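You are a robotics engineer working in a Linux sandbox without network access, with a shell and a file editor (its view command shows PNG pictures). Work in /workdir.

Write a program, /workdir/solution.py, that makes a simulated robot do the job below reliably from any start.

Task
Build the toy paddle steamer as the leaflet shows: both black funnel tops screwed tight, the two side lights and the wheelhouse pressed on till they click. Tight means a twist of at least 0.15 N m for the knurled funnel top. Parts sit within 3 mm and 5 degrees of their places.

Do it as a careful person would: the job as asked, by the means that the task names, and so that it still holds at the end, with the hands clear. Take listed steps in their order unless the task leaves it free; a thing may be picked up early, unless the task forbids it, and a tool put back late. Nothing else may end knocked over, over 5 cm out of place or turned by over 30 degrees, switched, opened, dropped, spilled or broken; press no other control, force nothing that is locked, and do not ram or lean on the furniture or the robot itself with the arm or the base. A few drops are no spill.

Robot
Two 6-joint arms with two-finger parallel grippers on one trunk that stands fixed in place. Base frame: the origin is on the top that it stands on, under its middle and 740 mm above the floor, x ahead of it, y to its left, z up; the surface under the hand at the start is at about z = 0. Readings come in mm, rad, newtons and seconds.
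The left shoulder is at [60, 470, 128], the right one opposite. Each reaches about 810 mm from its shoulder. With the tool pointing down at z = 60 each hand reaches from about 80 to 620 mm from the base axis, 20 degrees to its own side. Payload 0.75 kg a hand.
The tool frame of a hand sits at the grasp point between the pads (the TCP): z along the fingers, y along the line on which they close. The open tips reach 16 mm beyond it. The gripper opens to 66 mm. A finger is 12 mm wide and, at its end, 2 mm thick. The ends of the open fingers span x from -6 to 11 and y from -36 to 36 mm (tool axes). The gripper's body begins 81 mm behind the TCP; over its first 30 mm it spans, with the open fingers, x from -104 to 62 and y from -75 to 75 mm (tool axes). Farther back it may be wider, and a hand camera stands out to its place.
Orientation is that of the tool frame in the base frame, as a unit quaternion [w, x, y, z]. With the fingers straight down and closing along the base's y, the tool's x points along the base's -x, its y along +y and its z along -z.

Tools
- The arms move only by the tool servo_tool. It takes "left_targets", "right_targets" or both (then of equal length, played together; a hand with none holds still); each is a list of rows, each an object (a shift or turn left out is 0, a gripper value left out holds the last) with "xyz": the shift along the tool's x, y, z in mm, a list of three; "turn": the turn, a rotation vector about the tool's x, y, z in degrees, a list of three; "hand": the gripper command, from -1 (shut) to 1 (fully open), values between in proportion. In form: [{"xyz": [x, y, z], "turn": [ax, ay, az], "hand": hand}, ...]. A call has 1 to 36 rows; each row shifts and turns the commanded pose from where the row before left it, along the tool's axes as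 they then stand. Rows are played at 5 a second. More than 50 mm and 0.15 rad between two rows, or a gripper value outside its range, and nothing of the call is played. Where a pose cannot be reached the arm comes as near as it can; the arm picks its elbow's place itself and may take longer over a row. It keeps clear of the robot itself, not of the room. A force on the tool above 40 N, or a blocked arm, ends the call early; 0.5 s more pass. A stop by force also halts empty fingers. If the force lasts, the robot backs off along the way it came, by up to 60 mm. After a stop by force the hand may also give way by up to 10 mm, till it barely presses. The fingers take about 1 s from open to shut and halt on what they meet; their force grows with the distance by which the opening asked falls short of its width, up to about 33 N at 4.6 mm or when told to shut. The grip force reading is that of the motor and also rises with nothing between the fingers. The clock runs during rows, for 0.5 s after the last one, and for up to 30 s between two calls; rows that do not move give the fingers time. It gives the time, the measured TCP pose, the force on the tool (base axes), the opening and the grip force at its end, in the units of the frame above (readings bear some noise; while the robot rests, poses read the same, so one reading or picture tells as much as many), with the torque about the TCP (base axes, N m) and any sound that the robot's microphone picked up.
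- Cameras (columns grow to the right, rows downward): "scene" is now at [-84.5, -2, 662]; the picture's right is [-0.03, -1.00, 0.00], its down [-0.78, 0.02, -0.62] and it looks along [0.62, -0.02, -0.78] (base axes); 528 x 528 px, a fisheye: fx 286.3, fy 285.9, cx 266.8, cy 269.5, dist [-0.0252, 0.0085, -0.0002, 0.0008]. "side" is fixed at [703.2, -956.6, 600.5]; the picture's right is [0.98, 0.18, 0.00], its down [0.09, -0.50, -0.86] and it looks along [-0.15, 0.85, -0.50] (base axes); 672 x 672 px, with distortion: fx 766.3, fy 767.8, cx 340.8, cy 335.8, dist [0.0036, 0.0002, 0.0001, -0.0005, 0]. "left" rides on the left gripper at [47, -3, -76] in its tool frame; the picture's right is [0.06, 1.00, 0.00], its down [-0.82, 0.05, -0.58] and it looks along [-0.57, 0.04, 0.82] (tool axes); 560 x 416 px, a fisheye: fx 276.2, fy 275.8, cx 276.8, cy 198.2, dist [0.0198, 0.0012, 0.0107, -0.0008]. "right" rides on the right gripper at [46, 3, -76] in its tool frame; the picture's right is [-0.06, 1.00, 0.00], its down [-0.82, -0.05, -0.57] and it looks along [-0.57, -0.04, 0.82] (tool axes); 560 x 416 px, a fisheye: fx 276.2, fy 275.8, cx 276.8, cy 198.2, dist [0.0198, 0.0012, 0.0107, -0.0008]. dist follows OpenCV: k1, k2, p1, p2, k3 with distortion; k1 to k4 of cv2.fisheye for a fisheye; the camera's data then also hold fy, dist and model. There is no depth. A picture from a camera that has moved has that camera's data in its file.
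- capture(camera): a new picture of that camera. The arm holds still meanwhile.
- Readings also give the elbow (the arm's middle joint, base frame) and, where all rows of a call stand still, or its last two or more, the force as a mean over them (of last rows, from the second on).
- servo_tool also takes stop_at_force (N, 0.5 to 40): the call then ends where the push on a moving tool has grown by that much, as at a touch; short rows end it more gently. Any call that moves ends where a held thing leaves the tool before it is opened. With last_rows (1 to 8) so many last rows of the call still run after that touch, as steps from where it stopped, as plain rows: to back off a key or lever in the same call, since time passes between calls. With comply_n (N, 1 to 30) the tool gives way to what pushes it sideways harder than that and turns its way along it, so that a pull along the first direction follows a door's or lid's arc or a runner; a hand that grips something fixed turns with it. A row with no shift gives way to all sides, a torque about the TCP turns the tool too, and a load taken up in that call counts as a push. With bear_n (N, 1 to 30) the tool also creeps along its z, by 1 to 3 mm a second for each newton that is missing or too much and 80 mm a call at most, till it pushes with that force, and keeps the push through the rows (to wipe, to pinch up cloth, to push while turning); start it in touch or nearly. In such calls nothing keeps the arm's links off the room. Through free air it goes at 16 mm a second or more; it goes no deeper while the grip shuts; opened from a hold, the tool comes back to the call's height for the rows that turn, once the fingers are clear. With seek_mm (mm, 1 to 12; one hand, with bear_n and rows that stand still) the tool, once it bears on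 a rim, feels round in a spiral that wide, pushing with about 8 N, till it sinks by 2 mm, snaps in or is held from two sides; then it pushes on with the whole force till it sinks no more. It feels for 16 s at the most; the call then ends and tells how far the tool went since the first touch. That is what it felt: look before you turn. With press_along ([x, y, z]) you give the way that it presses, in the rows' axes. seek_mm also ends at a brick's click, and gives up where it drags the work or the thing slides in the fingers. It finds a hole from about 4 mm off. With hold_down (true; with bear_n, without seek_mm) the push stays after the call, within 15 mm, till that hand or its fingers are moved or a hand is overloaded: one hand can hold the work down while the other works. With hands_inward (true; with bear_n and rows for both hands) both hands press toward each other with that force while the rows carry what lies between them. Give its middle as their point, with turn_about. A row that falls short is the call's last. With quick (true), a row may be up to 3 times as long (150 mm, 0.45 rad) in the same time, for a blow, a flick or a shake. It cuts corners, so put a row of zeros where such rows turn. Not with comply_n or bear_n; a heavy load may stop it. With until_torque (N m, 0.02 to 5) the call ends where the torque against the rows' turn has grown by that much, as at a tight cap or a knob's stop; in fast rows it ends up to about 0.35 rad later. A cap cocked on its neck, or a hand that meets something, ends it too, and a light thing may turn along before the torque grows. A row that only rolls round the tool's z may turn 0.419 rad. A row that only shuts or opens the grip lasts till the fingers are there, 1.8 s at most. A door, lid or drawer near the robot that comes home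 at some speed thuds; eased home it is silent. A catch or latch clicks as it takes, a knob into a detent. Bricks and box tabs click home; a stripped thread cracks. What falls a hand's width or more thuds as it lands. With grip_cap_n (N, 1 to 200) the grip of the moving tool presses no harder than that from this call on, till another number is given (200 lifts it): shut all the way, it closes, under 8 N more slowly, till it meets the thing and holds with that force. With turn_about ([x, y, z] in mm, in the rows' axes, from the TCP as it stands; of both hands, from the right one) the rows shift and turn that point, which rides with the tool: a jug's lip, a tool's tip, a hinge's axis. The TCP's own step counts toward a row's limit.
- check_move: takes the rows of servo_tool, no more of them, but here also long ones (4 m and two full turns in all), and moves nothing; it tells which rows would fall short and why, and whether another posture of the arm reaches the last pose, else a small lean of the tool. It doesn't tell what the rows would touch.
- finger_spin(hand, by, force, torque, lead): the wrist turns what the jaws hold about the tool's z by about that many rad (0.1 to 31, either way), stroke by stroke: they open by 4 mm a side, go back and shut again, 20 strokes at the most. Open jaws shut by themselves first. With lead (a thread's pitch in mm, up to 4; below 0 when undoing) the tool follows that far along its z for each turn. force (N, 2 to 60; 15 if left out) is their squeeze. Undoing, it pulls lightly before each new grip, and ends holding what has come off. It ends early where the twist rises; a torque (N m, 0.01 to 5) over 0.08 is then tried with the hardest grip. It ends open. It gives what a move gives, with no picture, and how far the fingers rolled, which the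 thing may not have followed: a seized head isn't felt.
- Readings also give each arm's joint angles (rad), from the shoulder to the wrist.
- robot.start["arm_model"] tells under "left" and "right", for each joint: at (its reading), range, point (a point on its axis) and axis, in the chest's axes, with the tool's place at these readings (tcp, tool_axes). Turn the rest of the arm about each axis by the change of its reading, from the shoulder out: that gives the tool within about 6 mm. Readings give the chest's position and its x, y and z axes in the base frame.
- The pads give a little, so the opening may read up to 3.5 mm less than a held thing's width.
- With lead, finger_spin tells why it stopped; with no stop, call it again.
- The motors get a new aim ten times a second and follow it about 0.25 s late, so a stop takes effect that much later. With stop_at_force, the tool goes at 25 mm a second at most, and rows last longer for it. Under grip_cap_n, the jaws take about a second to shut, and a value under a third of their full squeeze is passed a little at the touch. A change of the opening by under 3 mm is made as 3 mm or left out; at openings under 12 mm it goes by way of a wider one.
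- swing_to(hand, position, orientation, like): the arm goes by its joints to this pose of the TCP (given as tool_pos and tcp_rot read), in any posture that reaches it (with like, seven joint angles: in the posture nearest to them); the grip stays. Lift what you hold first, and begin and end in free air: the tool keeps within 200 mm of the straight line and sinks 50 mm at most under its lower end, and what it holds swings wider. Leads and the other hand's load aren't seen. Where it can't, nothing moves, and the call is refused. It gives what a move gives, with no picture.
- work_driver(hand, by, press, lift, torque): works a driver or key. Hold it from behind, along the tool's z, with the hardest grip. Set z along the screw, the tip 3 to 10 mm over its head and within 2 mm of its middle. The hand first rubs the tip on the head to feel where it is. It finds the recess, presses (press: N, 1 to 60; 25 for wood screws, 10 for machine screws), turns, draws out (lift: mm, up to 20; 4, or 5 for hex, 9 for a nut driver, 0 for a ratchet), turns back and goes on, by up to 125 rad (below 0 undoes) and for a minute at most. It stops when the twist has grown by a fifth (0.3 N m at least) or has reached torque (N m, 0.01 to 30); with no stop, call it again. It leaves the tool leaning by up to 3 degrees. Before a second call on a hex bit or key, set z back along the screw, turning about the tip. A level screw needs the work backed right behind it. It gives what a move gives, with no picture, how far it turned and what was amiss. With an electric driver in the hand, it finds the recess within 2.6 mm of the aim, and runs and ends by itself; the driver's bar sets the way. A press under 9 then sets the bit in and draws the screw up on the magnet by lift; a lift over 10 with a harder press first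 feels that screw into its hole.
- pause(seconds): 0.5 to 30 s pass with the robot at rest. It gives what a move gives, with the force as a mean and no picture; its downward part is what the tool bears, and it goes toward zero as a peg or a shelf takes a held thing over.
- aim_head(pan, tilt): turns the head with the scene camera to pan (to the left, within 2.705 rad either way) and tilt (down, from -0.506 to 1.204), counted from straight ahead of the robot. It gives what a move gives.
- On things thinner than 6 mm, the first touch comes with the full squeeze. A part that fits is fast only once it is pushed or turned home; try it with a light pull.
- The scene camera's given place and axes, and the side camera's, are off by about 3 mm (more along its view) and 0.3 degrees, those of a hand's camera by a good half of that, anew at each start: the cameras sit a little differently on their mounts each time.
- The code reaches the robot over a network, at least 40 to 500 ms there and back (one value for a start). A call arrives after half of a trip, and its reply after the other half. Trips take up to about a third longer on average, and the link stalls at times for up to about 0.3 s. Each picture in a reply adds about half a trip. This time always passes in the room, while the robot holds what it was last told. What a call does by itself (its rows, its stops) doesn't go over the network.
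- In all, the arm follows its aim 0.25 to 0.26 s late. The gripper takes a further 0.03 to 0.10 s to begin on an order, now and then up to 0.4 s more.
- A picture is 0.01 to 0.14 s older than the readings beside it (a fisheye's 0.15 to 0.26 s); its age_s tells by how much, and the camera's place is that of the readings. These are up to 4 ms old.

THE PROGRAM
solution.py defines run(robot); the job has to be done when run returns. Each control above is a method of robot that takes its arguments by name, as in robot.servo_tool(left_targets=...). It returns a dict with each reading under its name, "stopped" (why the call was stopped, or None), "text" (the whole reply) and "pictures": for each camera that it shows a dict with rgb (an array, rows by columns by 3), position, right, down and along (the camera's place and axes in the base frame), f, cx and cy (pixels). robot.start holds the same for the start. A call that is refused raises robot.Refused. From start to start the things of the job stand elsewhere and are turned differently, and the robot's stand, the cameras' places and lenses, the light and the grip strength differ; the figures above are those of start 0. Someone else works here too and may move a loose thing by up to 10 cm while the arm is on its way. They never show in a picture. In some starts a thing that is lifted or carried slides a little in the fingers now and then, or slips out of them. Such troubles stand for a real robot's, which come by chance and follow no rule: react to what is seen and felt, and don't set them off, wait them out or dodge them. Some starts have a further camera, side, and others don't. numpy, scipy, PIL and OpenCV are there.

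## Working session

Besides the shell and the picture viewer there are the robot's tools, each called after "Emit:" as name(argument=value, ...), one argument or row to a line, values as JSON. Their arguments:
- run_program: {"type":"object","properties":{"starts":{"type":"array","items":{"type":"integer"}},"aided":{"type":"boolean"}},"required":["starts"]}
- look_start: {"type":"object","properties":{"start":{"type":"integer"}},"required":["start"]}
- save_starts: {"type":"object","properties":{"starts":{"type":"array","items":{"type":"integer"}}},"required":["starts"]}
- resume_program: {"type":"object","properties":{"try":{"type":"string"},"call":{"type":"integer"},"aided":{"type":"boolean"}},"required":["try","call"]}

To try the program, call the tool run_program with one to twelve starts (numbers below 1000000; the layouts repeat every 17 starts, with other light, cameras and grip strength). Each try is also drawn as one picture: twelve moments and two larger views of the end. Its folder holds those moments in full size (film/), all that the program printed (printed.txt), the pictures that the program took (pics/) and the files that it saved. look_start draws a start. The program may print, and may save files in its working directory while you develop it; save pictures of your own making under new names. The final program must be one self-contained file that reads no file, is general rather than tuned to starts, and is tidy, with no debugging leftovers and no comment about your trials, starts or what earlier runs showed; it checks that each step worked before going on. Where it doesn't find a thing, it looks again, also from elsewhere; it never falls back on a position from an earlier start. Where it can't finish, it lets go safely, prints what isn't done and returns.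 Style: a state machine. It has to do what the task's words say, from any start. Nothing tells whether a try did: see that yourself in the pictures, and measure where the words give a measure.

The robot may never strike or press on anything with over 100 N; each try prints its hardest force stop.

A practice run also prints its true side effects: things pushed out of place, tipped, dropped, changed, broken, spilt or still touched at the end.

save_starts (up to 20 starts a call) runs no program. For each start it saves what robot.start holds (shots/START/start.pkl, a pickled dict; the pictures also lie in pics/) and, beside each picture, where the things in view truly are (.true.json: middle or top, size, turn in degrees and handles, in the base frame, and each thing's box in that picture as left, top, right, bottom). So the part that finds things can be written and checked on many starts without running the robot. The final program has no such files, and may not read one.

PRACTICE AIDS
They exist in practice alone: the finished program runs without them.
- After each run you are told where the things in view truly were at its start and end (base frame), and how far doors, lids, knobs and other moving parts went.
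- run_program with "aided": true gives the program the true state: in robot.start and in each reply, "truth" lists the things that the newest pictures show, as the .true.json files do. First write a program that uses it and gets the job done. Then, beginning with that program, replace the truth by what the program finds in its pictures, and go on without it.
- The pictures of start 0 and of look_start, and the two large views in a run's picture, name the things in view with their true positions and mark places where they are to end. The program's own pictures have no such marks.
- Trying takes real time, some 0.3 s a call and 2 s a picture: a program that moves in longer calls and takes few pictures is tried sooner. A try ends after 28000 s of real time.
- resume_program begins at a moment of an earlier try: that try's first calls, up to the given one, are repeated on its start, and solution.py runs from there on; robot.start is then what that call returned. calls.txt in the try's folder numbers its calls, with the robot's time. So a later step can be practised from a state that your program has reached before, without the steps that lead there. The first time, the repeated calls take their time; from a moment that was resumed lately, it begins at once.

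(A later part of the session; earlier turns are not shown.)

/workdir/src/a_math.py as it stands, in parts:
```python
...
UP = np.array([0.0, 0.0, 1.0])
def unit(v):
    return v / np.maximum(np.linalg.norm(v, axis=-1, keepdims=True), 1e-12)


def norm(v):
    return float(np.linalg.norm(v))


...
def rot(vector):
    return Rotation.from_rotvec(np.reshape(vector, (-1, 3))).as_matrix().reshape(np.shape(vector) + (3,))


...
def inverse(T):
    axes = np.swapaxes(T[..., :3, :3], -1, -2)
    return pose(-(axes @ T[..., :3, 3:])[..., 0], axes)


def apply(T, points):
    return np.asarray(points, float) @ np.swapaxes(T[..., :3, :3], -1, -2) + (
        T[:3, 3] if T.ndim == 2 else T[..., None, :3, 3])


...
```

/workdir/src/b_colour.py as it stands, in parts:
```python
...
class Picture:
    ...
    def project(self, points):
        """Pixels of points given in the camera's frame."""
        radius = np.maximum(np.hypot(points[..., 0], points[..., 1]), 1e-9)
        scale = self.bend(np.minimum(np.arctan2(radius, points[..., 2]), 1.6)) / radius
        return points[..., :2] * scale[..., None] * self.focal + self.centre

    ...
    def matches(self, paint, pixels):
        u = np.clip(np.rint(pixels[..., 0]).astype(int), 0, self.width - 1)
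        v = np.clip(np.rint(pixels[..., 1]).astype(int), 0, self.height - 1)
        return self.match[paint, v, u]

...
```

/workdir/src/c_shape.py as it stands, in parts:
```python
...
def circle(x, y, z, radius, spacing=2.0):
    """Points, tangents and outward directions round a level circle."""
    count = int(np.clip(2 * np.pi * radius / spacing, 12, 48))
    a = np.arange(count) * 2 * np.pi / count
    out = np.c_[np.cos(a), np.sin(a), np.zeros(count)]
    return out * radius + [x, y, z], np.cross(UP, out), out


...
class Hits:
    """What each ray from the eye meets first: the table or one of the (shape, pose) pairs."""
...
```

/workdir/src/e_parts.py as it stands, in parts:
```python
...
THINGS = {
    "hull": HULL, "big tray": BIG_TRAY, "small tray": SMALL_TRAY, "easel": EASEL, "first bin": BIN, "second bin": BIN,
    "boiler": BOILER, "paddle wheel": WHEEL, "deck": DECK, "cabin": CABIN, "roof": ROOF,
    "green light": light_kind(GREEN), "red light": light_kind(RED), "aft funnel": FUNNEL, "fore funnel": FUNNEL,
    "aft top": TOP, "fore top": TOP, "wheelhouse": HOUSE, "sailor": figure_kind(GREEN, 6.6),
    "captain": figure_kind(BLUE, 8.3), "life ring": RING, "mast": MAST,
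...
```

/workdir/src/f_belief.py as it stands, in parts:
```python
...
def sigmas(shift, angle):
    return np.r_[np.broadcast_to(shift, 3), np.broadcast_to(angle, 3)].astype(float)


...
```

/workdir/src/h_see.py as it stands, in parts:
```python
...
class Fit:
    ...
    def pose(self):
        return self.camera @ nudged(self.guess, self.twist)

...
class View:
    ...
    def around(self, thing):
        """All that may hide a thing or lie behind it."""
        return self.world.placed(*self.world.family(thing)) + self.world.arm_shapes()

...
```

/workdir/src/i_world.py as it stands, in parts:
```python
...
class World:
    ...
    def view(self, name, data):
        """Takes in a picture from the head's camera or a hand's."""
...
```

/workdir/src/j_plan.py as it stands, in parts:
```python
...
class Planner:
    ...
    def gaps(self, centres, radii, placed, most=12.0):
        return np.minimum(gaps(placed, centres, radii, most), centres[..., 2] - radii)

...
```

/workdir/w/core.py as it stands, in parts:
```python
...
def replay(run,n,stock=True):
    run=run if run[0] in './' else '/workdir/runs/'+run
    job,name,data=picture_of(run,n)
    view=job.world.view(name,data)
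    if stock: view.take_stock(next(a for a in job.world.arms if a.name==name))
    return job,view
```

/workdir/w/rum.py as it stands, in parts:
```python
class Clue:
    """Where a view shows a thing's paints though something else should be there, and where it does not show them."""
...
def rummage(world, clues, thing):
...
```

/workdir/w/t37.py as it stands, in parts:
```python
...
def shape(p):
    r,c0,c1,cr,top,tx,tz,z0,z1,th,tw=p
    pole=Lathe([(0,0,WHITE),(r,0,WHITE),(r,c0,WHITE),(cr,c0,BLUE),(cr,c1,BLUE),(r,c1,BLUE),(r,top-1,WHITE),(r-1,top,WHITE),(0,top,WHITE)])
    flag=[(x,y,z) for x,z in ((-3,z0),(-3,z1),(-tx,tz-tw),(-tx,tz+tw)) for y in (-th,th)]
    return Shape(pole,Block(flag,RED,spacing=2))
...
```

```bash
cd /workdir/w; cat > t54.py <<'E'
from core import *
import sys,time
exec(open('rum.py').read())
for k in set(THINGS.values()):
    k.shape.paints=sorted({int(p) for s in k.shape.solids for p in (s.paints if hasattr(s,'paints') else [s.paint]) if p>UNSEEN})
run,name=sys.argv[1:3];clues=[];ims=[]
for n in map(int,sys.argv[3:]):
    job,v=replay(run,n);W=job.world;th=W.things[name];th.found=False
    clues.append(Clue(v,th))
T,worth=rummage(W,clues,th)
print(worth,apply(T,th.kind.shape.centre),T[:3,2])
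for c in clues:
    p=c.picture.project(apply(inverse(c.camera)@T,th.kind.shape.points));m=p.mean(0).astype(int)
    im=(np.clip(c.picture.rgb,0,1)[:,:,::-1]*255).astype(np.uint8);wo=cv2.resize(np.uint8((c.worth+1)*127),None,fx=2,fy=2,interpolation=0)
    pad=lambda a:cv2.resize(cv2.copyMakeBorder(a,60,60,60,60,0)[m[1]+10:m[1]+110,m[0]+10:m[0]+110],None,fx=3,fy=3,interpolation=cv2.INTER_CUBIC)
    a=pad(im);b=pad(cv2.cvtColor(wo,cv2.COLOR_GRAY2BGR))
    for q in p: cv2.circle(b,tuple(((q-m+50)*3+1).astype(int)),1,(0,0,255),-1)
    ims.append(np.vstack([a,b]))
cv2.imwrite('t.png',np.hstack(ims))
E
python t54.py 032_start67 boiler 38 39 40 41 43 45 46
```

```text
0.4151477515697479 [ 512.91 -196.95   51.67] [-0.54 -0.81  0.23]
```

View /workdir/w/t.png

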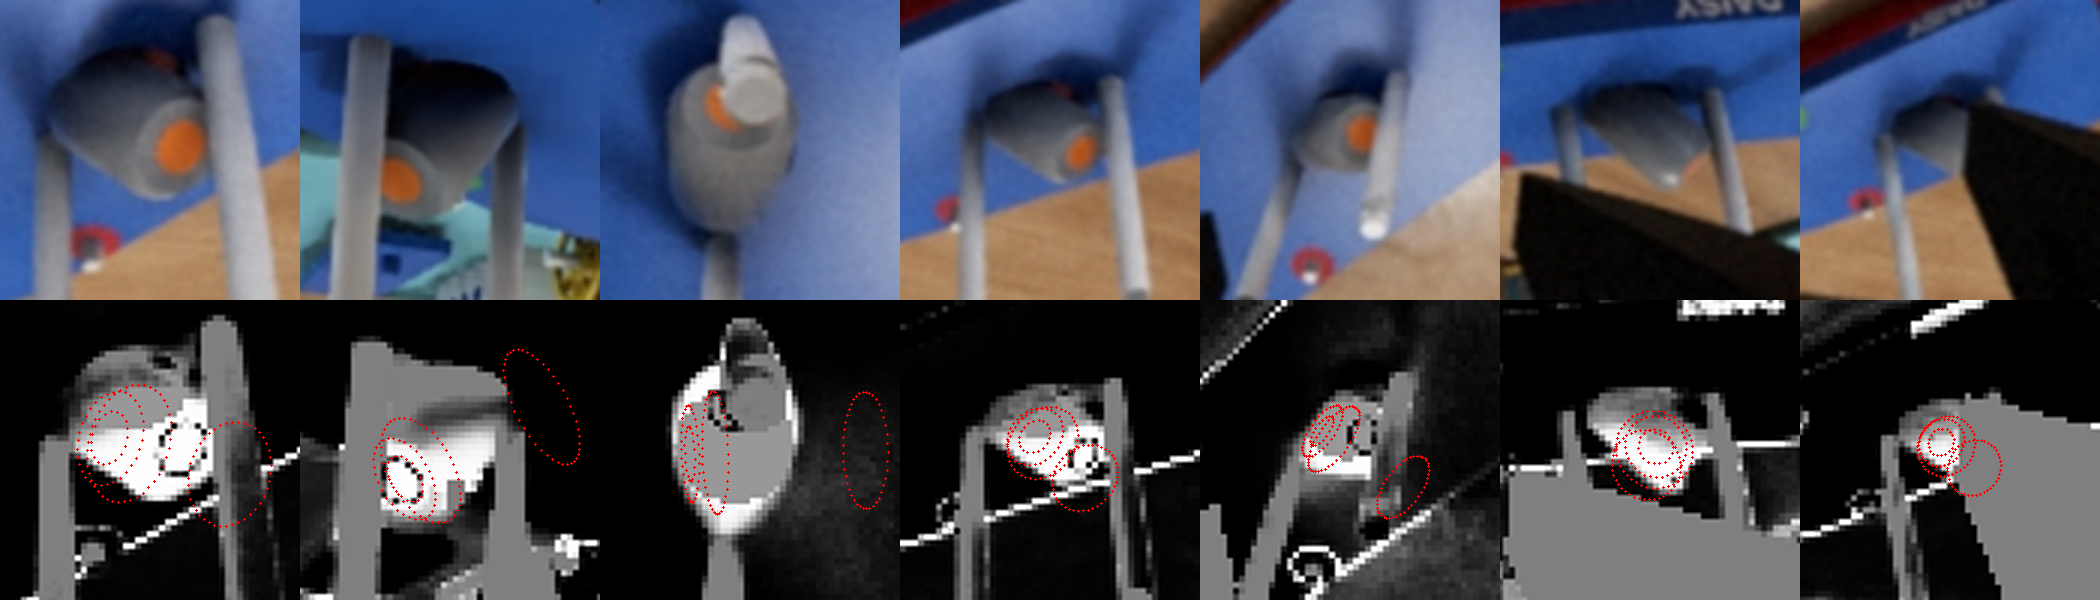

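```bash
cd /workdir/w; cat > rum.py <<'E'
def skin(shape, random):
    """Points just under a shape's surface, the side from which each one shows, and its paint."""
    aloft, rows = pose(2000 * UP), []
    for side in unit(random.standard_normal((250, 3))):
        rays = unit(random.uniform(shape.low, shape.high, (8, 3)) - shape.centre - 1000 * side)
        hits = Hits([(shape, aloft)], apply(aloft, shape.centre) + 1000 * side, rays)
        rows += [(*shape.centre + 1000 * side + (hits.depth[k] + 1) * rays[k], *side, hits.paint[k])
                 for k in np.flatnonzero(hits.paint > UNSEEN)[:1]]
    rows = np.array(rows)
    return rows[:, :3], rows[:, 3:6], rows[:, 6].astype(int)


class Clue:
    """Where a view shows a thing's paints though something else should be there, and where it does not show them."""

    def __init__(self, view, thing):
        self.picture, self.camera, self.others = view.picture, view.camera.pose(), view.around(thing)
        picture = self.picture
        pixels = np.stack(np.meshgrid(np.arange(0, picture.width, 2), np.arange(0, picture.height, 2)), -1)
        hits = Hits(self.others, self.camera[:3, 3], picture.rays(pixels.reshape(-1, 2)) @ self.camera[:3, :3].T)
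        self.depth, paint = hits.depth.reshape(pixels.shape[:2]), hits.paint.reshape(pixels.shape[:2])
        expected = np.where(paint > UNSEEN, picture.matches(paint, pixels), 0.8)
        lit = np.clip(picture.rgb[::2, ::2].max(2) / 0.12 - 0.6, BLACK in thing.kind.patches, 1)
        self.worth = (picture.match[:, ::2, ::2] * (2 - expected) - 1) * lit * picture.inside(pixels) * (paint != UNSEEN)

    def weigh(self, poses, points, sides, paints):
        """How much speaks for the thing's being at each of these poses."""
        poses = inverse(self.camera) @ poses
        seen_at = apply(poses, points)
        facing = np.clip(-2 * (unit(seen_at) * (sides @ np.swapaxes(poses[:, :3, :3], 1, 2))).sum(2), 0.1, 1)
        u, v = np.moveaxis(np.clip(np.rint(self.picture.project(seen_at) / 2), 0, np.array(self.depth.shape[::-1]) - 1).astype(int), -1, 0)
        return (facing * self.worth[paints, v, u] * (np.linalg.norm(seen_at, axis=-1) < self.depth[v, u] + 3)).sum(1) / facing.sum(1)

    def places(self, paints, random, count):
        """Points at which the thing may be."""
        v, u = np.nonzero(cv2.erode(np.uint8((self.worth[paints].max(0) > 0.5) & (self.depth < 500)), np.ones((2, 2), np.uint8)))
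        if not len(u):
            return np.zeros((0, 3))
        k = random.integers(len(u), size=count)
        rays = self.picture.rays(2 * np.c_[u[k], v[k]]) @ self.camera[:3, :3].T
        return self.camera[:3, 3] + rays * (self.depth[v[k], u[k]] - random.uniform(5, 100, count))[:, None]


def rummage(world, clues, thing):
    random, shape = np.random.default_rng(0), thing.kind.shape
    inside, sides, paints = skin(shape, random)
    inside = inside - shape.centre
    places = np.vstack([clue.places(list(thing.kind.patches), random, 2000) for clue in clues])
    poses = pose(places, Rotation.random(len(places), random).as_matrix())
    placed = world.placed(thing)
    for reach in 0.8 ** np.arange(12):
        worth = sum(clue.weigh(poses, inside, sides, paints) for clue in clues) / len(clues)
        best = np.argsort(-worth)[:300]
        points = apply(poses[best], inside)
        room = np.minimum(gaps(placed, points, 0), points[..., 2])
        worth = worth[best] + np.minimum(room, 0).mean(1) / 2 - np.maximum(room.min(1) - 5, 0) / 50
        order = np.argsort(-worth)[:40]
        found, worth = poses[best[order]], worth[order]
        steps = random.standard_normal((40, 30, 6)) * reach * sigmas(2 + 0.12 * shape.radius, 0.4) * (np.arange(30) > 0)[:, None]
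        poses = pose(found[:, None, :3, 3] + steps[..., :3], rot(steps[..., 3:]) @ found[:, None, :3, :3]).reshape(-1, 4, 4)
    return found[0] @ pose(-shape.centre), worth[0]
E
sed -i 's/np.uint8((c.worth+1)\*127)/np.uint8((c.worth[list(th.kind.patches)].max(0)+1)*127)/' t54.py
python t53.py 032_start70 roof 77 90 & python t53.py 032_start67 boiler 38 52 > o67.txt; wait; cat o67.txt
```

```text
78 worth 0.72 [351. -77.  65.] [ 0.85 -0.45 -0.29] [-0.47 -0.38 -0.79] | fit ['0.78', '0.66', '0.80', '0.81'] 81.640915 [354. -78.  65.] [ 0.84 -0.31 -0.45] [0.54 0.37 0.75] 0.1s 5.6s
79 worth 0.74 [346. -72.  70.] [-0.84  0.4   0.35] [-0.51 -0.4  -0.76] | fit ['0.51', '0.65', '0.66', '0.66'] 107.597855 [346. -74.  69.] [-0.82  0.32  0.48] [0.57 0.38 0.73] 0.2s 6.7s
80 worth 0.74 [346. -73.  71.] [-0.86  0.37  0.36] [-0.5  -0.4  -0.77] | fit ['0.50', '0.58', '0.58', '0.56'] 76.0497 [352. -77.  68.] [ 0.84 -0.3  -0.45] [-0.53 -0.37 -0.76] 0.2s 6.8s
81 worth 0.69 [344. -74.  71.] [-0.86  0.37  0.36] [-0.49 -0.38 -0.78] | fit ['0.59', '0.39', '0.59', '0.70'] 63.509182 [344. -74.  72.] [-0.84  0.31  0.44] [0.54 0.37 0.76] 0.2s 6.7s
82 worth 0.57 [344. -75.  73.] [-0.85  0.32  0.41] [-0.51 -0.37 -0.78] | fit ['0.58', '0.53', '0.54', '0.72'] 28.954468 [344. -75.  73.] [-0.85  0.33  0.42] [0.52 0.36 0.77] 0.2s 8.1s
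83 worth 0.54 [334. -62.  81.] [-0.96  0.    0.27] [0.21 0.63 0.75] | fit ['0.63', '0.68', '0.54', '0.43'] 75.473206 [344. -62.  76.] [ 0.87 -0.12 -0.48] [0.48 0.44 0.76] 0.1s 7.5s
84 worth 0.61 [343. -75.  72.] [-0.84  0.32  0.43] [-0.53 -0.38 -0.76] | fit ['0.48', '0.37', '0.34', '0.51'] 70.57358 [344. -74.  73.] [-0.85  0.29  0.45] [0.53 0.39 0.75] 0.2s 6.5s
85 worth 0.55 [354. -76.  68.] [ 0.86 -0.26 -0.45] [0.52 0.4  0.76] | fit ['0.48', '0.75', '0.55', '0.61'] 40.0 [347. -74.  71.] [-0.87  0.28  0.41] [0.49 0.39 0.78] 0.1s 5.9s
86 worth 0.45 [346. -86.  81.] [-0.86  0.3   0.42] [-0.51 -0.63 -0.59] | fit ['0.45', '0.57', '0.62', '0.61'] 34.80716 [346. -87.  81.] [-0.84  0.33  0.44] [0.55 0.59 0.59] 0.1s 8.5s
87 worth 0.30 [ 353. -109.   84.] [ 0.85 -0.28 -0.46] [0.46 0.82 0.34] | fit ['0.00', '0.00', '0.00', '0.00'] 0 [ 353. -109.   84.] [ 0.85 -0.28 -0.46] [0.46 0.82 0.34] 0.2s 5.7s
88 worth 0.19 [343. -79.  69.] [-0.84  0.32  0.44] [ 0.34 -0.32  0.88] | fit ['0.00', '0.00', '0.00', '0.00'] 0 [343. -79.  69.] [-0.84  0.32  0.44] [ 0.34 -0.32  0.88] 0.2s 7.7s
89 worth 0.30 [348. -51. 102.] [ 0.63  0.43 -0.65] [-0.19  0.89  0.41] | fit ['0.29', '0.18', '0.18', '0.19'] 59.476295 [350. -48.  94.] [ 0.58  0.26 -0.77] [-0.17  0.97  0.2 ] 0.2s 7.0s
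90 worth 0.46 [354. -76.  66.] [ 0.84 -0.34 -0.41] [0.52 0.35 0.78] | fit ['0.62', '0.57', '0.52', '0.62'] 63.105896 [352. -77.  66.] [ 0.81 -0.34 -0.47] [-0.58 -0.38 -0.72] 0.2s 7.6s
39 worth 0.33 [ 505. -203.   52.] [ 0.8   0.24 -0.56] [-0.57  0.61 -0.55] | fit ['0.21', '0.32', '0.22', '0.21'] 33.414402 [ 506. -203.   52.] [-0.78 -0.23  0.59] [-0.58  0.6  -0.55] 0.2s 4.8s
40 worth 0.19 [ 505. -203.   51.] [ 0.82  0.2  -0.53] [-0.47  0.77 -0.44] | fit ['0.14', '0.19', '0.18', '0.18'] 75.0 [ 510. -201.   52.] [-0.79 -0.1   0.6 ] [-0.45  0.77 -0.46] 0.2s 5.6s
41 worth 0.18 [ 503. -202.   54.] [ 0.23 -0.06 -0.97] [ 0.67 -0.72  0.2 ] | fit ['0.33', '0.22', '0.34', '0.25'] 55.830956 [ 503. -207.   49.] [ 0.38 -0.2  -0.9 ] [ 0.6  -0.69  0.41] 0.2s 6.4s
42 worth 0.23 [ 507. -198.   50.] [ 0.67  0.62 -0.41] [-0.17  0.66  0.73] | fit ['0.37', '0.30', '0.29', '0.37'] 55.0 [ 510. -195.   49.] [ 0.61  0.72 -0.33] [-0.26  0.57  0.78] 0.2s 7.1s
43 worth 0.31 [ 504. -202.   53.] [ 0.62  0.47 -0.63] [0.14 0.72 0.68] | fit ['0.39', '0.34', '0.30', '0.46'] 38.0 [ 507. -195.   54.] [ 0.58  0.5  -0.64] [-0.14 -0.72 -0.68] 0.3s 7.1s
44 worth 0.29 [ 504. -204.   53.] [-0.11  0.73 -0.68] [-0.76  0.38  0.53] | fit ['0.33', '0.22', '0.21', '0.33'] 47.0 [ 503. -204.   51.] [-0.14  0.64 -0.76] [-0.77  0.41  0.49] 0.2s 6.7s
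45 worth 0.20 [ 504. -205.   54.] [ 0.27 -0.03 -0.96] [0.86 0.46 0.23] | fit ['0.37', '0.32', '0.31', '0.33'] 54.237747 [ 505. -204.   50.] [ 0.5   0.04 -0.87] [0.76 0.46 0.46] 0.3s 6.3s
46 worth 0.25 [ 507. -200.   49.] [ 0.53  0.8  -0.27] [-0.37  0.51  0.78] | fit ['0.51', '0.29', '0.31', '0.51'] 19.0 [ 508. -198.   51.] [ 0.52  0.81 -0.27] [-0.36  0.5   0.79] 0.1s 6.8s
47 worth 0.25 [ 506. -200.   49.] [ 0.51  0.83 -0.23] [-0.33  0.44  0.84] | fit ['0.00', '0.00', '0.00', '0.00'] 0 [ 506. -200.   49.] [ 0.51  0.83 -0.23] [-0.33  0.44  0.84] 0.1s 5.7s
48 worth 0.26 [ 506. -200.   50.] [ 0.64  0.73 -0.23] [-0.21  0.45  0.87] | fit ['0.37', '0.24', '0.26', '0.35'] 20.0 [ 510. -202.   51.] [ 0.65  0.73 -0.21] [-0.21  0.44  0.87] 0.3s 5.8s
49 worth 0.32 [ 507. -199.   51.] [ 0.65  0.54 -0.53] [ 0.75 -0.35  0.56] | fit ['0.52', '0.37', '0.37', '0.56'] 17.0 [ 506. -199.   50.] [ 0.65  0.54 -0.54] [-0.76  0.35 -0.55] 0.3s 5.9s
50 worth 0.46 [ 506. -198.   51.] [ 0.55  0.69 -0.46] [-0.23  0.66  0.72] | fit ['0.38', '0.33', '0.32', '0.33'] 21.0 [ 509. -202.   49.] [ 0.55  0.69 -0.47] [-0.23  0.66  0.71] 0.1s 6.2s
51 worth 0.35 [ 505. -200.   52.] [ 0.62  0.58 -0.53] [-0.78  0.55 -0.3 ] | fit ['0.00', '0.00', '0.00', '0.00'] 0 [ 505. -200.   52.] [ 0.62  0.58 -0.53] [-0.78  0.55 -0.3 ] 0.3s 6.3s
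52 worth -0.21 [ 432. -435.   12.] [-0.08  1.    0.01] [0.91 0.07 0.41] | fit ['0.00', '0.00', '0.00', '0.00'] 0 [ 432. -435.   12.] [-0.08  1.    0.01] [0.91 0.07 0.41] 0.1s 3.9s
```

```bash
cd /workdir; wc -l src/*.py; cat src/m_job.py
```

```text
   118 src/a_math.py
   143 src/b_colour.py
   208 src/c_shape.py
    87 src/d_edges.py
   191 src/e_parts.py
   104 src/f_belief.py
   173 src/g_arm.py
   342 src/h_see.py
    98 src/i_world.py
   272 src/j_plan.py
   170 src/k_harbour.py
   189 src/l_drive.py
   550 src/m_job.py
  2645 total


# ---------------------------------------------------------------------------
# The job: a state machine whose states are methods, each returning the next
# ---------------------------------------------------------------------------

HEAD_AIMS = [(0, 0.85), (0.45, 0.8), (-0.45, 0.8), (0, 1.1)]
MOST_TRIES, MOST_TOWS, MOST_STROKES, MOST_LOOKS, MOST_SETBACKS, MOST_LENIENCE = 10, 6, 9, 40, 40, 0.12
PITCH, STROKE, AXLE = 2.0, 2.6, np.array([0, 0, 10.0])
PRESSES = (6, 11, 16, 20, 24, 28, 31)
PECKS = [(0, 0), (0, 0), (1.5, 0), (-1.5, 0), (0, 1.5), (0, -1.5)]


class Job:
    def __init__(self, robot):
        self.robot = robot
        self.world = World(robot.start)
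        self.planner = Planner(self.world)
        self.drives = {arm: Drive(robot, self.world, arm) for arm in self.world.arms}
        self.todo = list(STEPS)
        self.tries = self.tows = self.strokes = self.setbacks = 0
        self.carry = self.course = self.lifted_from = self.fit = None
        self.fast = self.stalled = False
        self.eyes = []

    def run(self, state):
        while state:
            try:
                state = state()
            except Setback:
                state = self.recover

    @property
    def step(self):
        return self.todo[0]

    @property
    def part(self):
        return self.world.things[self.step.part]

    @property
    def arm(self):
        return self.carry.arm

    @property
    def drive(self):
        return self.drives[self.arm]

    # Moving and looking

    def go(self, arm, goal, opening=None):
        """Takes an arm to a posture, after parking the other one."""
        if goal is not PARKED:
            self.park(self.world.other(arm))
        path = self.planner.path(arm, goal, max(arm.width, opening or 0))
        if path is None:
            raise NoPath("no free path")
        self.drives[arm].travel(path, opening)

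    def park(self, arm):
        if norm(arm.q - PARKED) > 0.2:
            self.go(arm, PARKED)

    def go_to(self, arm, T, opening=None):
        self.go(arm, arm.angles(T), opening)

    def look(self, arm):
        self.drives[arm].call("pause", seconds=0.5)
        view = self.world.view(arm.name, self.robot.capture(camera=arm.name)["pictures"][arm.name])
        view.take_stock(arm)
        return view

    def look_at(self, point, distance):
        """Looks at a point with an empty hand, from somewhere else than the last times."""
        arm, T = self.planner.viewpoint(point, distance, self.eyes)
        if arm is None:
            return None
        self.eyes.append((T @ arm.camera.local)[:3, 3])
        try:
            self.go_to(arm, T, FULL_OPENING)
        except Setback:
            return None
        return self.look(arm)

    def look_around(self):
        """Parks the arms, and looks from the head for the hull and the furniture."""
        world = self.world
        wanted = [thing for thing in world.things.values() if thing.kind in FURNITURE + (HULL,)]
        for arm in world.arms:
            self.park(arm)
        drive = self.drives[world.arms[0]]
        for pan, tilt in HEAD_AIMS:
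            drive.call("aim_head", pan=pan, tilt=tilt)
            drive.call("pause", seconds=0.5)
            view = world.view("scene", self.robot.capture(camera="scene")["pictures"]["scene"])
            view.follow_all(wanted)
            world.hull.found = view.saw(world.hull)
            view.discover(wanted)
            if not world.hull.found and world.hull.pose()[:3, 3].any():
                view.hunt(world.hull)
            if all(thing.found for thing in wanted):
                break

    def search(self, wanted):
        """Looks over the table, nearest first to where the things should be, till they are all found."""
        world = self.world
        x, y = grid(np.arange(230, 680, 110), np.arange(-680, 681, 170))
        spots = np.c_[x, y, np.full(len(x), 10.0)]
        spots = spots[gaps([thing.placed() for thing in world.known() if thing.kind in (EASEL, BIN)], spots, 0) > 15]
        visited, looks = np.zeros((0, 3)), dict.fromkeys(wanted, 0)
        while len(visited) < MOST_LOOKS and not all(thing.found for thing in wanted):
            thing = min(wanted, key=lambda thing: (thing.found, looks[thing] // 4))
            thing.lenience = min(thing.lenience + 0.015, MOST_LENIENCE)
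            looks[thing] += 1
            likely = world.likely_place(thing)
            choices = np.vstack([likely, spots])
            visits = (np.linalg.norm(choices[:, None] - visited, axis=2) < 50).sum(1)
            visited = np.vstack([visited, choices[(np.linalg.norm(choices - likely, axis=1) + 90 * visits ** 2).argmin()]])
            self.look_at(visited[-1], 170 + 0.8 * thing.kind.shape.radius)

    # States

    def survey(self):
        """Lifts the hands aside, and finds everything on the table."""
        for arm, drive in self.drives.items():
            path = densely([arm.q, arm.q + 0.3 * LIFT, PARKED + 0.15 * LIFT, PARKED], 45)[1:]
            drive.travel(np.minimum(path, HIGHEST), FULL_OPENING)
            drive.fix_aim()
        self.look_around()
        if not self.world.things["easel"].found:
            return self.finish
        self.search([thing for thing in self.world.things.values() if thing.kind not in FURNITURE])
        return self.choose

    def choose(self):
        """Takes up the leaflet's next step, moving the hull first if it lies badly."""
        world = self.world
        if not self.todo or self.tries >= MOST_TRIES:
            return self.finish
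        self.tries += 1
        self.planner.restless = np.clip(self.tries - 3, 0, 3)
        self.part.lenience = min(0.04 * (self.tries - 1), MOST_LENIENCE)
        if not world.hull.found:
            self.look_around()
        self.search([world.hull, self.part])
        if not (world.hull.found and self.part.found):
            return self.finish
        if self.tows < MOST_TOWS:
            self.carry, self.course = Harbour(world).plan(self.planner, self.todo, self.stalled)
            if self.carry:
                return self.tow
        return self.inspect

    def tow(self):
        """Carries the hull along its course."""
        arm, drive, hull = self.arm, self.drive, self.world.hull
        self.tows, self.tries = self.tows + 1, self.tries - 1
        self.grasp()
        hold = inverse(arm.tool.pose()) @ hull.pose()
        hull.put(arm.tool, hold, sigmas(1, 0.01))
        tools, height = self.course @ inverse(hold), self.course[0, 2, 3]
        self.stalled = not self.stalled
        try:
            drive.slide(raised(arm.tool.pose(), height), 4)
            drive.settle(tools[0], 2, tries=2)
            drive.travel(densely([arm.q, *arm.angles(tools[1:])], 14)[1:])
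            drive.settle(raised(tools[-1], min(height, 30) - height), 2, tries=2 * (height > 30))
            drive.settle(raised(tools[-1], 6 - height), 2, tries=2)
            self.stalled = False
        finally:
            lowered = raised(arm.tool.pose(), -2 - hull.pose()[2, 3])
            hull.put(None, station_poses(station(hull.pose())), sigmas((6, 6, 0.3), (0.003, 0.003, 0.1)))
            drive.slide(lowered, 3, free=False)
        self.let_go()
        self.look(arm)
        return self.choose

    def inspect(self):
        """Has a good look at the part, and plans how to carry it."""
        part = self.part
        view = self.look_at(apply(part.pose(), part.kind.shape.centre), 120 + 0.7 * part.kind.shape.radius)
        if view and part.found:
            view.reconsider(part)
        if not (view and view.saw(part)):
            part.found = part.found and self.tries % 3 != 0
            return self.choose
        self.carry = self.planner.carry(self.step)
        if self.carry:
            return self.take
        seatable = any(self.planner.seat_costs(arm, self.step).min() < BRUSHING_COST for arm in self.world.arms)
        return self.rake if seatable and part.parent is None and part.kind is not MAST and self.tries > 1 else self.choose

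    def rake(self):
        """Sweeps a part that no grip can get at out into the open, with the tips of the shut fingers."""
        part = self.part
        arm, start, sweep = self.planner.raking(part)
        if arm is None:
            return self.choose
        drive, before = self.drives[arm], part.pose()
        self.go_to(arm, raised(start, 35), FULL_OPENING)
        missed = self.look(arm).missed(part)
        shift = (part.pose() - before)[:3, 3]
        if missed or norm(shift) > 12:
            return self.choose
        start = pose(shift) @ start
        drive.fingers(0)
        drive.settle(raised(start, 8), 1.2)
        drive.slide(raised(start, -1), 3, free=False)
        drive.slide(pose(sweep) @ raised(start, -1), 4, free=False)
        swept = pose(sweep - RUN_UP * unit(sweep)) @ part.pose()
        part.put(None, swept, resting_sigmas(part.kind, swept, 10))
        self.world.doubt_trays()
        drive.slide(raised(arm.tool.pose(), 35), 5, free=False)
        return self.choose

    def grasp(self):
        """Closes the hand on the thing to be carried, if it is still where it was."""
        arm, drive, carry, thing = self.arm, self.drive, self.carry, self.carry.thing
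        planned = thing.pose() @ carry.grip
        self.go_to(arm, backed(planned, thing.kind.hover), FULL_OPENING)
        missed = self.look(arm).missed(thing)
        twist = difference(thing.pose() @ carry.grip, planned)
        if missed or norm(twist[:3]) > 12 or norm(twist[3:]) > 0.2:
            raise Setback("the thing is not where it was")
        target = thing.pose() @ carry.grip
        drive.slide(backed(target, 18), opening=opened(carry.width, SPARE_TO_TAKE))
        drive.settle(backed(target, 18), 1.5)
        self.planner.shunned.append(target)
        drive.slide(target, 5)
        drive.settle(target, 0.9, tries=4)
        if drive.miss(target, TIP) > 3.5:
            raise Setback("the hand does not get to the thing")
        drive.fingers(0)
        if abs(arm.width + 1.3 - carry.width) > 2.2:
            raise Setback("the fingers did not close on the thing alone")
        self.planner.shunned.pop()

    def take(self):
        """Picks the part up; one that is on its peg or thread already is only gripped anew."""
        arm, part = self.arm, self.part
        rise, tray = self.planner.rise(part), self.world.tray_wall_under(part)
        self.grasp()
        self.drive.heard, self.fast = "", False
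        if part.rides_on(self.world.hull):
            return self.press if self.step.fastening == PRESSED else self.wind_back
        hold = inverse(arm.tool.pose()) @ part.pose()
        pinch = apply(hold @ self.carry.grip, TIP)
        part.put(arm.tool, pose((0, -pinch[1], 0)) @ hold, sigmas((1, 0.4, 1), 0.025))
        arm.held = part
        self.lifted_from = arm.tool.pose()
        self.drive.slide(raised(self.lifted_from, rise))
        view = self.check_hold(1)
        if tray and view.left_its_place(tray):
            return self.put_back
        return self.insert if self.carry.stop is None else self.set_down

    def put_back(self):
        """Leaves a part where it was, as its tray has come along with it."""
        self.tries += MOST_TRIES // 2
        self.world.doubt_trays()
        self.drive.slide(raised(self.lifted_from, -2), 3, free=False)
        self.part.put(None, self.part.pose(), sigmas(2, 0.03))
        self.let_go()
        return self.choose

    def bring(self, goals, rise, care=0):
        """Carries the held part to hang over one of its goals, and returns that goal's pose and tilt."""
        arm = self.arm
        for goal, tilt in self.planner.placings(arm, goals, rise, care):
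            with suppress(NoPath):
                self.go_to(arm, raised(goal @ tilt, rise) @ inverse(arm.held.local))
                return goal, tilt
        raise Setback("the part cannot be placed with this grip")

    def check_hold(self, doubt):
        """Looks at the held part, which may have slid down or swung round in the fingers."""
        arm, part = self.arm, self.arm.held
        if arm.width < self.carry.width - 6:
            raise Setback("the part has left the fingers")
        part.loosen(doubt * sigmas((0.3, 0.1, 0.3), (0.005, 0.03, 0.005)))
        part.loosen(doubt * sigmas((0, 0, 0.6), (0, 0, 0.07 * (part.kind is MAST))), arm.tool.pose()[:3, :3].T)
        return self.look(arm)

    def let_go(self):
        arm = self.arm
        self.drive.fingers(opened(arm.width + 1.5, SPARE_TO_LEAVE))
        arm.held = None
        self.drive.slide(backed(arm.tool.pose(), self.carry.thing.kind.hover), 7)

    def set_down(self):
        """Sets the part down on the table, to take it again with a better grip."""
        arm, part = self.arm, self.part
        stops = [(stop, 2 * RESTAGING_COST) for stop in self.planner.stops(part)]
        stops += [(self.carry.stop, 0)] * (self.carry.stop is not None)
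        goal, tilt = self.bring([(stop, tilt, cost + extra) for stop, cost in stops
                                 for tilt, extra in part.kind.landings(stop)], 25)
        self.check_hold(1)
        tool = goal @ tilt @ inverse(part.local)
        self.drive.slide(raised(tool, 5))
        self.drive.settle(raised(tool, 5), 1.5, tries=2)
        self.drive.slide(raised(tool, -1.5), 3, free=False)
        part.put(None, goal, resting_sigmas(part.kind, goal, 3))
        self.let_go()
        self.look(arm)
        return self.choose

    def insert(self):
        """Lowers the part to its seat; where it lands on a rim, it is lifted and tried a little to one side."""
        drive, step = self.drive, self.step
        seat = self.world.seat(step)
        goals = [(raised(seat, drop), UPRIGHT, drop / 8) for drop in sorted({0, step.drop / 2, step.drop})]
        goal, _ = self.bring(goals, step.slide + 14, step.care)
        drop = goal[2, 3] - seat[2, 3]
        self.fit = inverse(seat) @ raised(goal, -drop)
        end = step.slide - 3 if step.fastening else drop
        rim = step.slide
        for number, peck in enumerate(PECKS):
            self.line_up(rim, peck, 0.3 if number else 1)
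            if self.lower(rim, end):
                return {PRESSED: self.press, SCREWED: self.start_thread}.get(step.fastening, self.release)
            rim = min(self.height(), step.slide)
            drive.slide(raised(self.arm.tool.pose(), rim + 6 - self.height()), free=False)
        raise Setback("the part does not go in")

    def tool_at(self, height):
        """The tool's pose with the held part so far above its seat."""
        return raised(self.world.seat(self.step) @ self.fit, height) @ inverse(self.part.local)

    def height(self):
        return self.part.pose()[2, 3] - self.world.seat(self.step)[2, 3]

    def find_boat(self):
        """Swings a large part aside for a look at the boat that it hides."""
        over = self.tool_at(self.step.slide + 14)
        self.drive.slide(over)
        self.drive.slide(self.planner.peek(self.arm, over), 12)
        seen = self.look(self.arm).saw_boat()
        self.drive.slide(over, 12)
        return seen

    def line_up(self, rim, peck, doubt):
        """Looks and corrects, till the part hangs just over the rim that it has to pass.

        A peck shifts it along the line of sight, where the camera tells least, and across it.
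        """
        drive, hidden = self.drive, self.part.kind.large
        seen = hidden and (rim < self.step.slide - 6 or self.find_boat())
        for _ in range(4):
            seen = self.check_hold(doubt).saw_boat() or hidden and seen
            foot, doubt = self.part.local[:3, 3], 0.3
            if not seen or drive.miss(self.tool_at(self.height()), foot) > 25:
                raise Setback("the boat is not where it was")
            if drive.miss(self.tool_at(rim + 6), foot) < 2.5:
                break
            drive.settle(self.tool_at(max(rim + 6, self.height() - 15)), 1.5, foot, 2)
            drive.settle(self.tool_at(rim + 6), 1.5, foot, 3)
        sight = heading((self.part.pose() - self.arm.camera.pose())[:3, 3])
        target = pose(apply(turn(2, sight), (*peck, 0))) @ self.tool_at(rim + 2.5)
        drive.slide(target)
        drive.settle(target, 0.5, foot)
        if drive.miss(target, foot) > 3:
            raise Setback("the hand does not get to the seat")

    def lower(self, rim, end):
        """Follows the part down to a height; False if it sticks on the way."""
        drive = self.drive
        home = end + np.clip((self.step.slide - end) / 3, 1.5, 3)
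        wanted = max(rim - 5, end - 1.5)
        drive.slide(raised(self.arm.tool.pose(), wanted - self.height()), 3, free=False)
        while True:
            if self.height() > max(wanted + 3, end + 1.5):
                drive.push(self.part.pose()[:3, 3], 5)
            if self.height() > max(wanted + 3, home) and not self.coax():
                return False
            if self.height() < home:
                return True
            wanted = max(end - 1.5, self.height() - np.clip(10 * drive.give(), 6, 20))
            drive.slide(self.tool_at(wanted), 5, free=False)

    def coax(self):
        """Rubs the part about on the rim that it bears on, till it sinks."""
        stuck = self.height()
        for aside in (0, 5, -5, -5, 5):
            self.drive.rub(self.part.pose()[:3, 3], aside)
            if self.height() < stuck - 1.5:
                return True
        return False

    def bear_down(self):
        """Leans on the part, harder and harder, till it clicks or the hand slides past it."""
        drive, part = self.drive, self.part
        home = raised(self.arm.tool.pose(), -self.height())
        with suppress(Setback):
            for force in PRESSES:
                off = (self.arm.tool.pose() - home)[:3, 3]
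                if drive.clicked() or norm(off[:2]) > 5 or off[2] < -2.5:
                    break
                drive.push(part.pose()[:3, 3], force)
        drive.push(part.pose()[:3, 3], 1)
        self.fast = drive.clicked()

    def press(self):
        """Presses the held part on till it clicks."""
        self.bear_down()
        return self.release

    def on_peg(self):
        off = (self.part.pose() - self.world.seat(self.step))[:3, 3]
        return self.step.fastening == PRESSED and norm(off[:2]) < 3 and off[2] < self.step.slide

    def thumb(self):
        """Presses a part that stands on its peg without having clicked, with the fingertips astride its crown."""
        arm, drive, part = self.arm, self.drive, self.part
        if self.look(arm).saw(part) and self.on_peg():
            axes = arm.tool.pose()[:3, :3]
            nail = TIP - (4 * np.clip(10 * axes[2, 0], -1, 1), 0, 0)
            tool = pose(apply(part.pose(), part.kind.shape.high * UP), axes) @ pose(-nail)
            drive.fingers(0.4 * self.carry.width)
            drive.slide(raised(tool, 8))
            drive.settle(raised(tool, 5), 0.8, nail)
            drive.slide(raised(tool, -2), 3, free=False)
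            self.bear_down()
            drive.slide(backed(arm.tool.pose(), 25), 7)
        return self.verify

    def start_thread(self):
        """Gives the top its first turn; from then on it is a part of the boat."""
        arm, drive, part = self.arm, self.drive, self.part
        drive.push(part.pose()[:3, 3], 5)
        drive.roll(np.clip(STROKE - arm.q[5], 0.1, 1))
        part.put(self.world.hull, raised(self.step.seat, self.height()), sigmas((0.3, 0.3, 1), 0.003))
        arm.held = None
        return self.wind_back

    def wind_back(self):
        """Opens the fingers, rolls back, and takes the top lightly about its middle."""
        arm, drive, part, hull = self.arm, self.drive, self.part, self.world.hull
        self.strokes += 1
        if self.strokes % MOST_STROKES == 0:
            raise Setback("the top does not get tight")
        drive.push(part.pose()[:3, 3], 0)
        drive.fingers(opened(self.carry.width, SPARE_TO_TAKE))
        drive.roll(-STROKE - 0.1 - arm.q[5])
        drive.roll(0.1)
        hull.loosen(sigmas((1.5, 1.5, 0), (0, 0, 0.02)))
        part.loosen(sigmas((0, 0, 0.7), 0))
        view = self.look(arm)
        target = pose(part.pose()[:3, 3] + 16 * UP) @ turn(2, heading(-arm.tool.pose()[:3, 0])) @ DOWN
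        if not (view.saw(part) or view.saw_boat()) or drive.miss(target, AXLE) > 6:
            raise Setback("the top is not between the fingers")
        drive.settle(target, 0.7, AXLE, 4)
        drive.fingers(0, LIGHT_GRIP)
        return self.screw

    def screw(self):
        """Turns the top down by one stroke, in short pieces near its seat, where the light grip slips."""
        arm, drive, part = self.arm, self.drive, self.part
        drive.push(part.pose()[:3, 3], 3)
        while arm.q[5] < STROKE - 0.2:
            angle = np.clip(min(2 * np.pi * (self.height() - 1.2) / PITCH, STROKE - arm.q[5]), 0.25, 1.3)
            if abs(arm.width + 1 - self.carry.width) > 3:
                raise Setback("the fingers are not on the top")
            if drive.roll(angle) > SNUG_TWIST:
                return self.tighten
            part.local = raised(part.local, -PITCH * angle / (2 * np.pi))
        return self.wind_back

    def tighten(self):
        """Grips the top hard, leans on it so that the boat stays put, and turns it till the twist is enough."""
        drive = self.drive
        drive.fingers(0)
        drive.push(self.part.pose()[:3, 3], 10)
        for _ in range(12):
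            twist = drive.roll(0.025)
            if twist > TIGHT_TWIST:
                break
        if twist < TIGHT_TWIST:
            return self.wind_back
        drive.push(self.part.pose()[:3, 3], 0)
        if self.height() > 2.5:
            raise Setback("the top binds above its seat")
        self.fast = True
        return self.release

    def release(self):
        """Lets go of the part at its seat."""
        step = self.step
        proud = step.fastening == PRESSED and not self.fast
        self.part.put(self.world.things[step.base], raised(step.seat, proud * step.slide / 2) @ self.fit,
                      sigmas(0.3, 0.003) if self.fast else sigmas((1, 1, 3), (0.025, 0.025, 0.06)))
        self.world.hull.loosen(sigmas((2, 2, 0), (0, 0, 0.02)))
        self.let_go()
        return self.thumb if proud else self.verify

    def verify(self):
        """Looks whether the part sits right; if it is not even on its peg, it counts as a loose thing again."""
        world, part, step = self.world, self.part, self.step
        view = self.look(self.arm)
        for _ in range(3):
            shown = view and view.saw(part) and view.saw_boat(part)
            if self.fast if step.fastening else shown and world.seated(step):
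                part.put(part.parent, step.seat @ self.fit, sigmas((0.4, 0.4, 0.3), 0.004))
                self.todo.pop(0)
                self.tries = self.tows = self.strokes = 0
                self.eyes, self.planner.shunned = [], []
                return self.choose
            part.loosen(sigmas((1, 1, 3), 0.03))
            view = self.look_at(apply(part.pose(), part.kind.shape.centre), 110 + 0.5 * part.kind.shape.radius)
        part.found = bool(view and view.saw(part))
        if not (part.found and self.on_peg()):
            part.put(None, part.pose(), sigmas(2, 0.03))
        return self.choose

    def recover(self):
        """Gets the hand clear after a setback; a part that it still holds is tried again, or else set down."""
        self.setbacks += 1
        if self.setbacks > MOST_SETBACKS:
            return self.finish
        self.world.doubt_trays()
        if self.carry is None:
            return self.choose
        world, arm, part = self.world, self.arm, self.arm.held
        if part and arm.width < self.carry.width - 6:
            part.put(None, part.pose(), 0)
            part.found, arm.held = False, None
        if arm.held is None:
            if arm.width < FULL_OPENING - 1:
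                self.let_go()
            return self.choose
        self.tries += 1
        self.drive.slide(raised(arm.tool.pose(), self.planner.rise(part)), 5)
        if not self.look(arm).saw_boat():
            self.look_around()
        return self.insert if self.carry.stop is None and self.tries % 3 and world.hull.found else self.set_down

    def finish(self):
        """Sets down what is still held, takes the hands away, and tells what is left undone."""
        if self.carry and self.arm.held:
            with suppress(Setback):
                self.set_down()
        for arm in self.world.arms:
            with suppress(Setback):
                self.park(arm)
        if self.todo:
            print("Not done:", ", ".join(step.part for step in self.todo))


def run(robot):
    job = Job(robot)
    job.run(job.survey)
```

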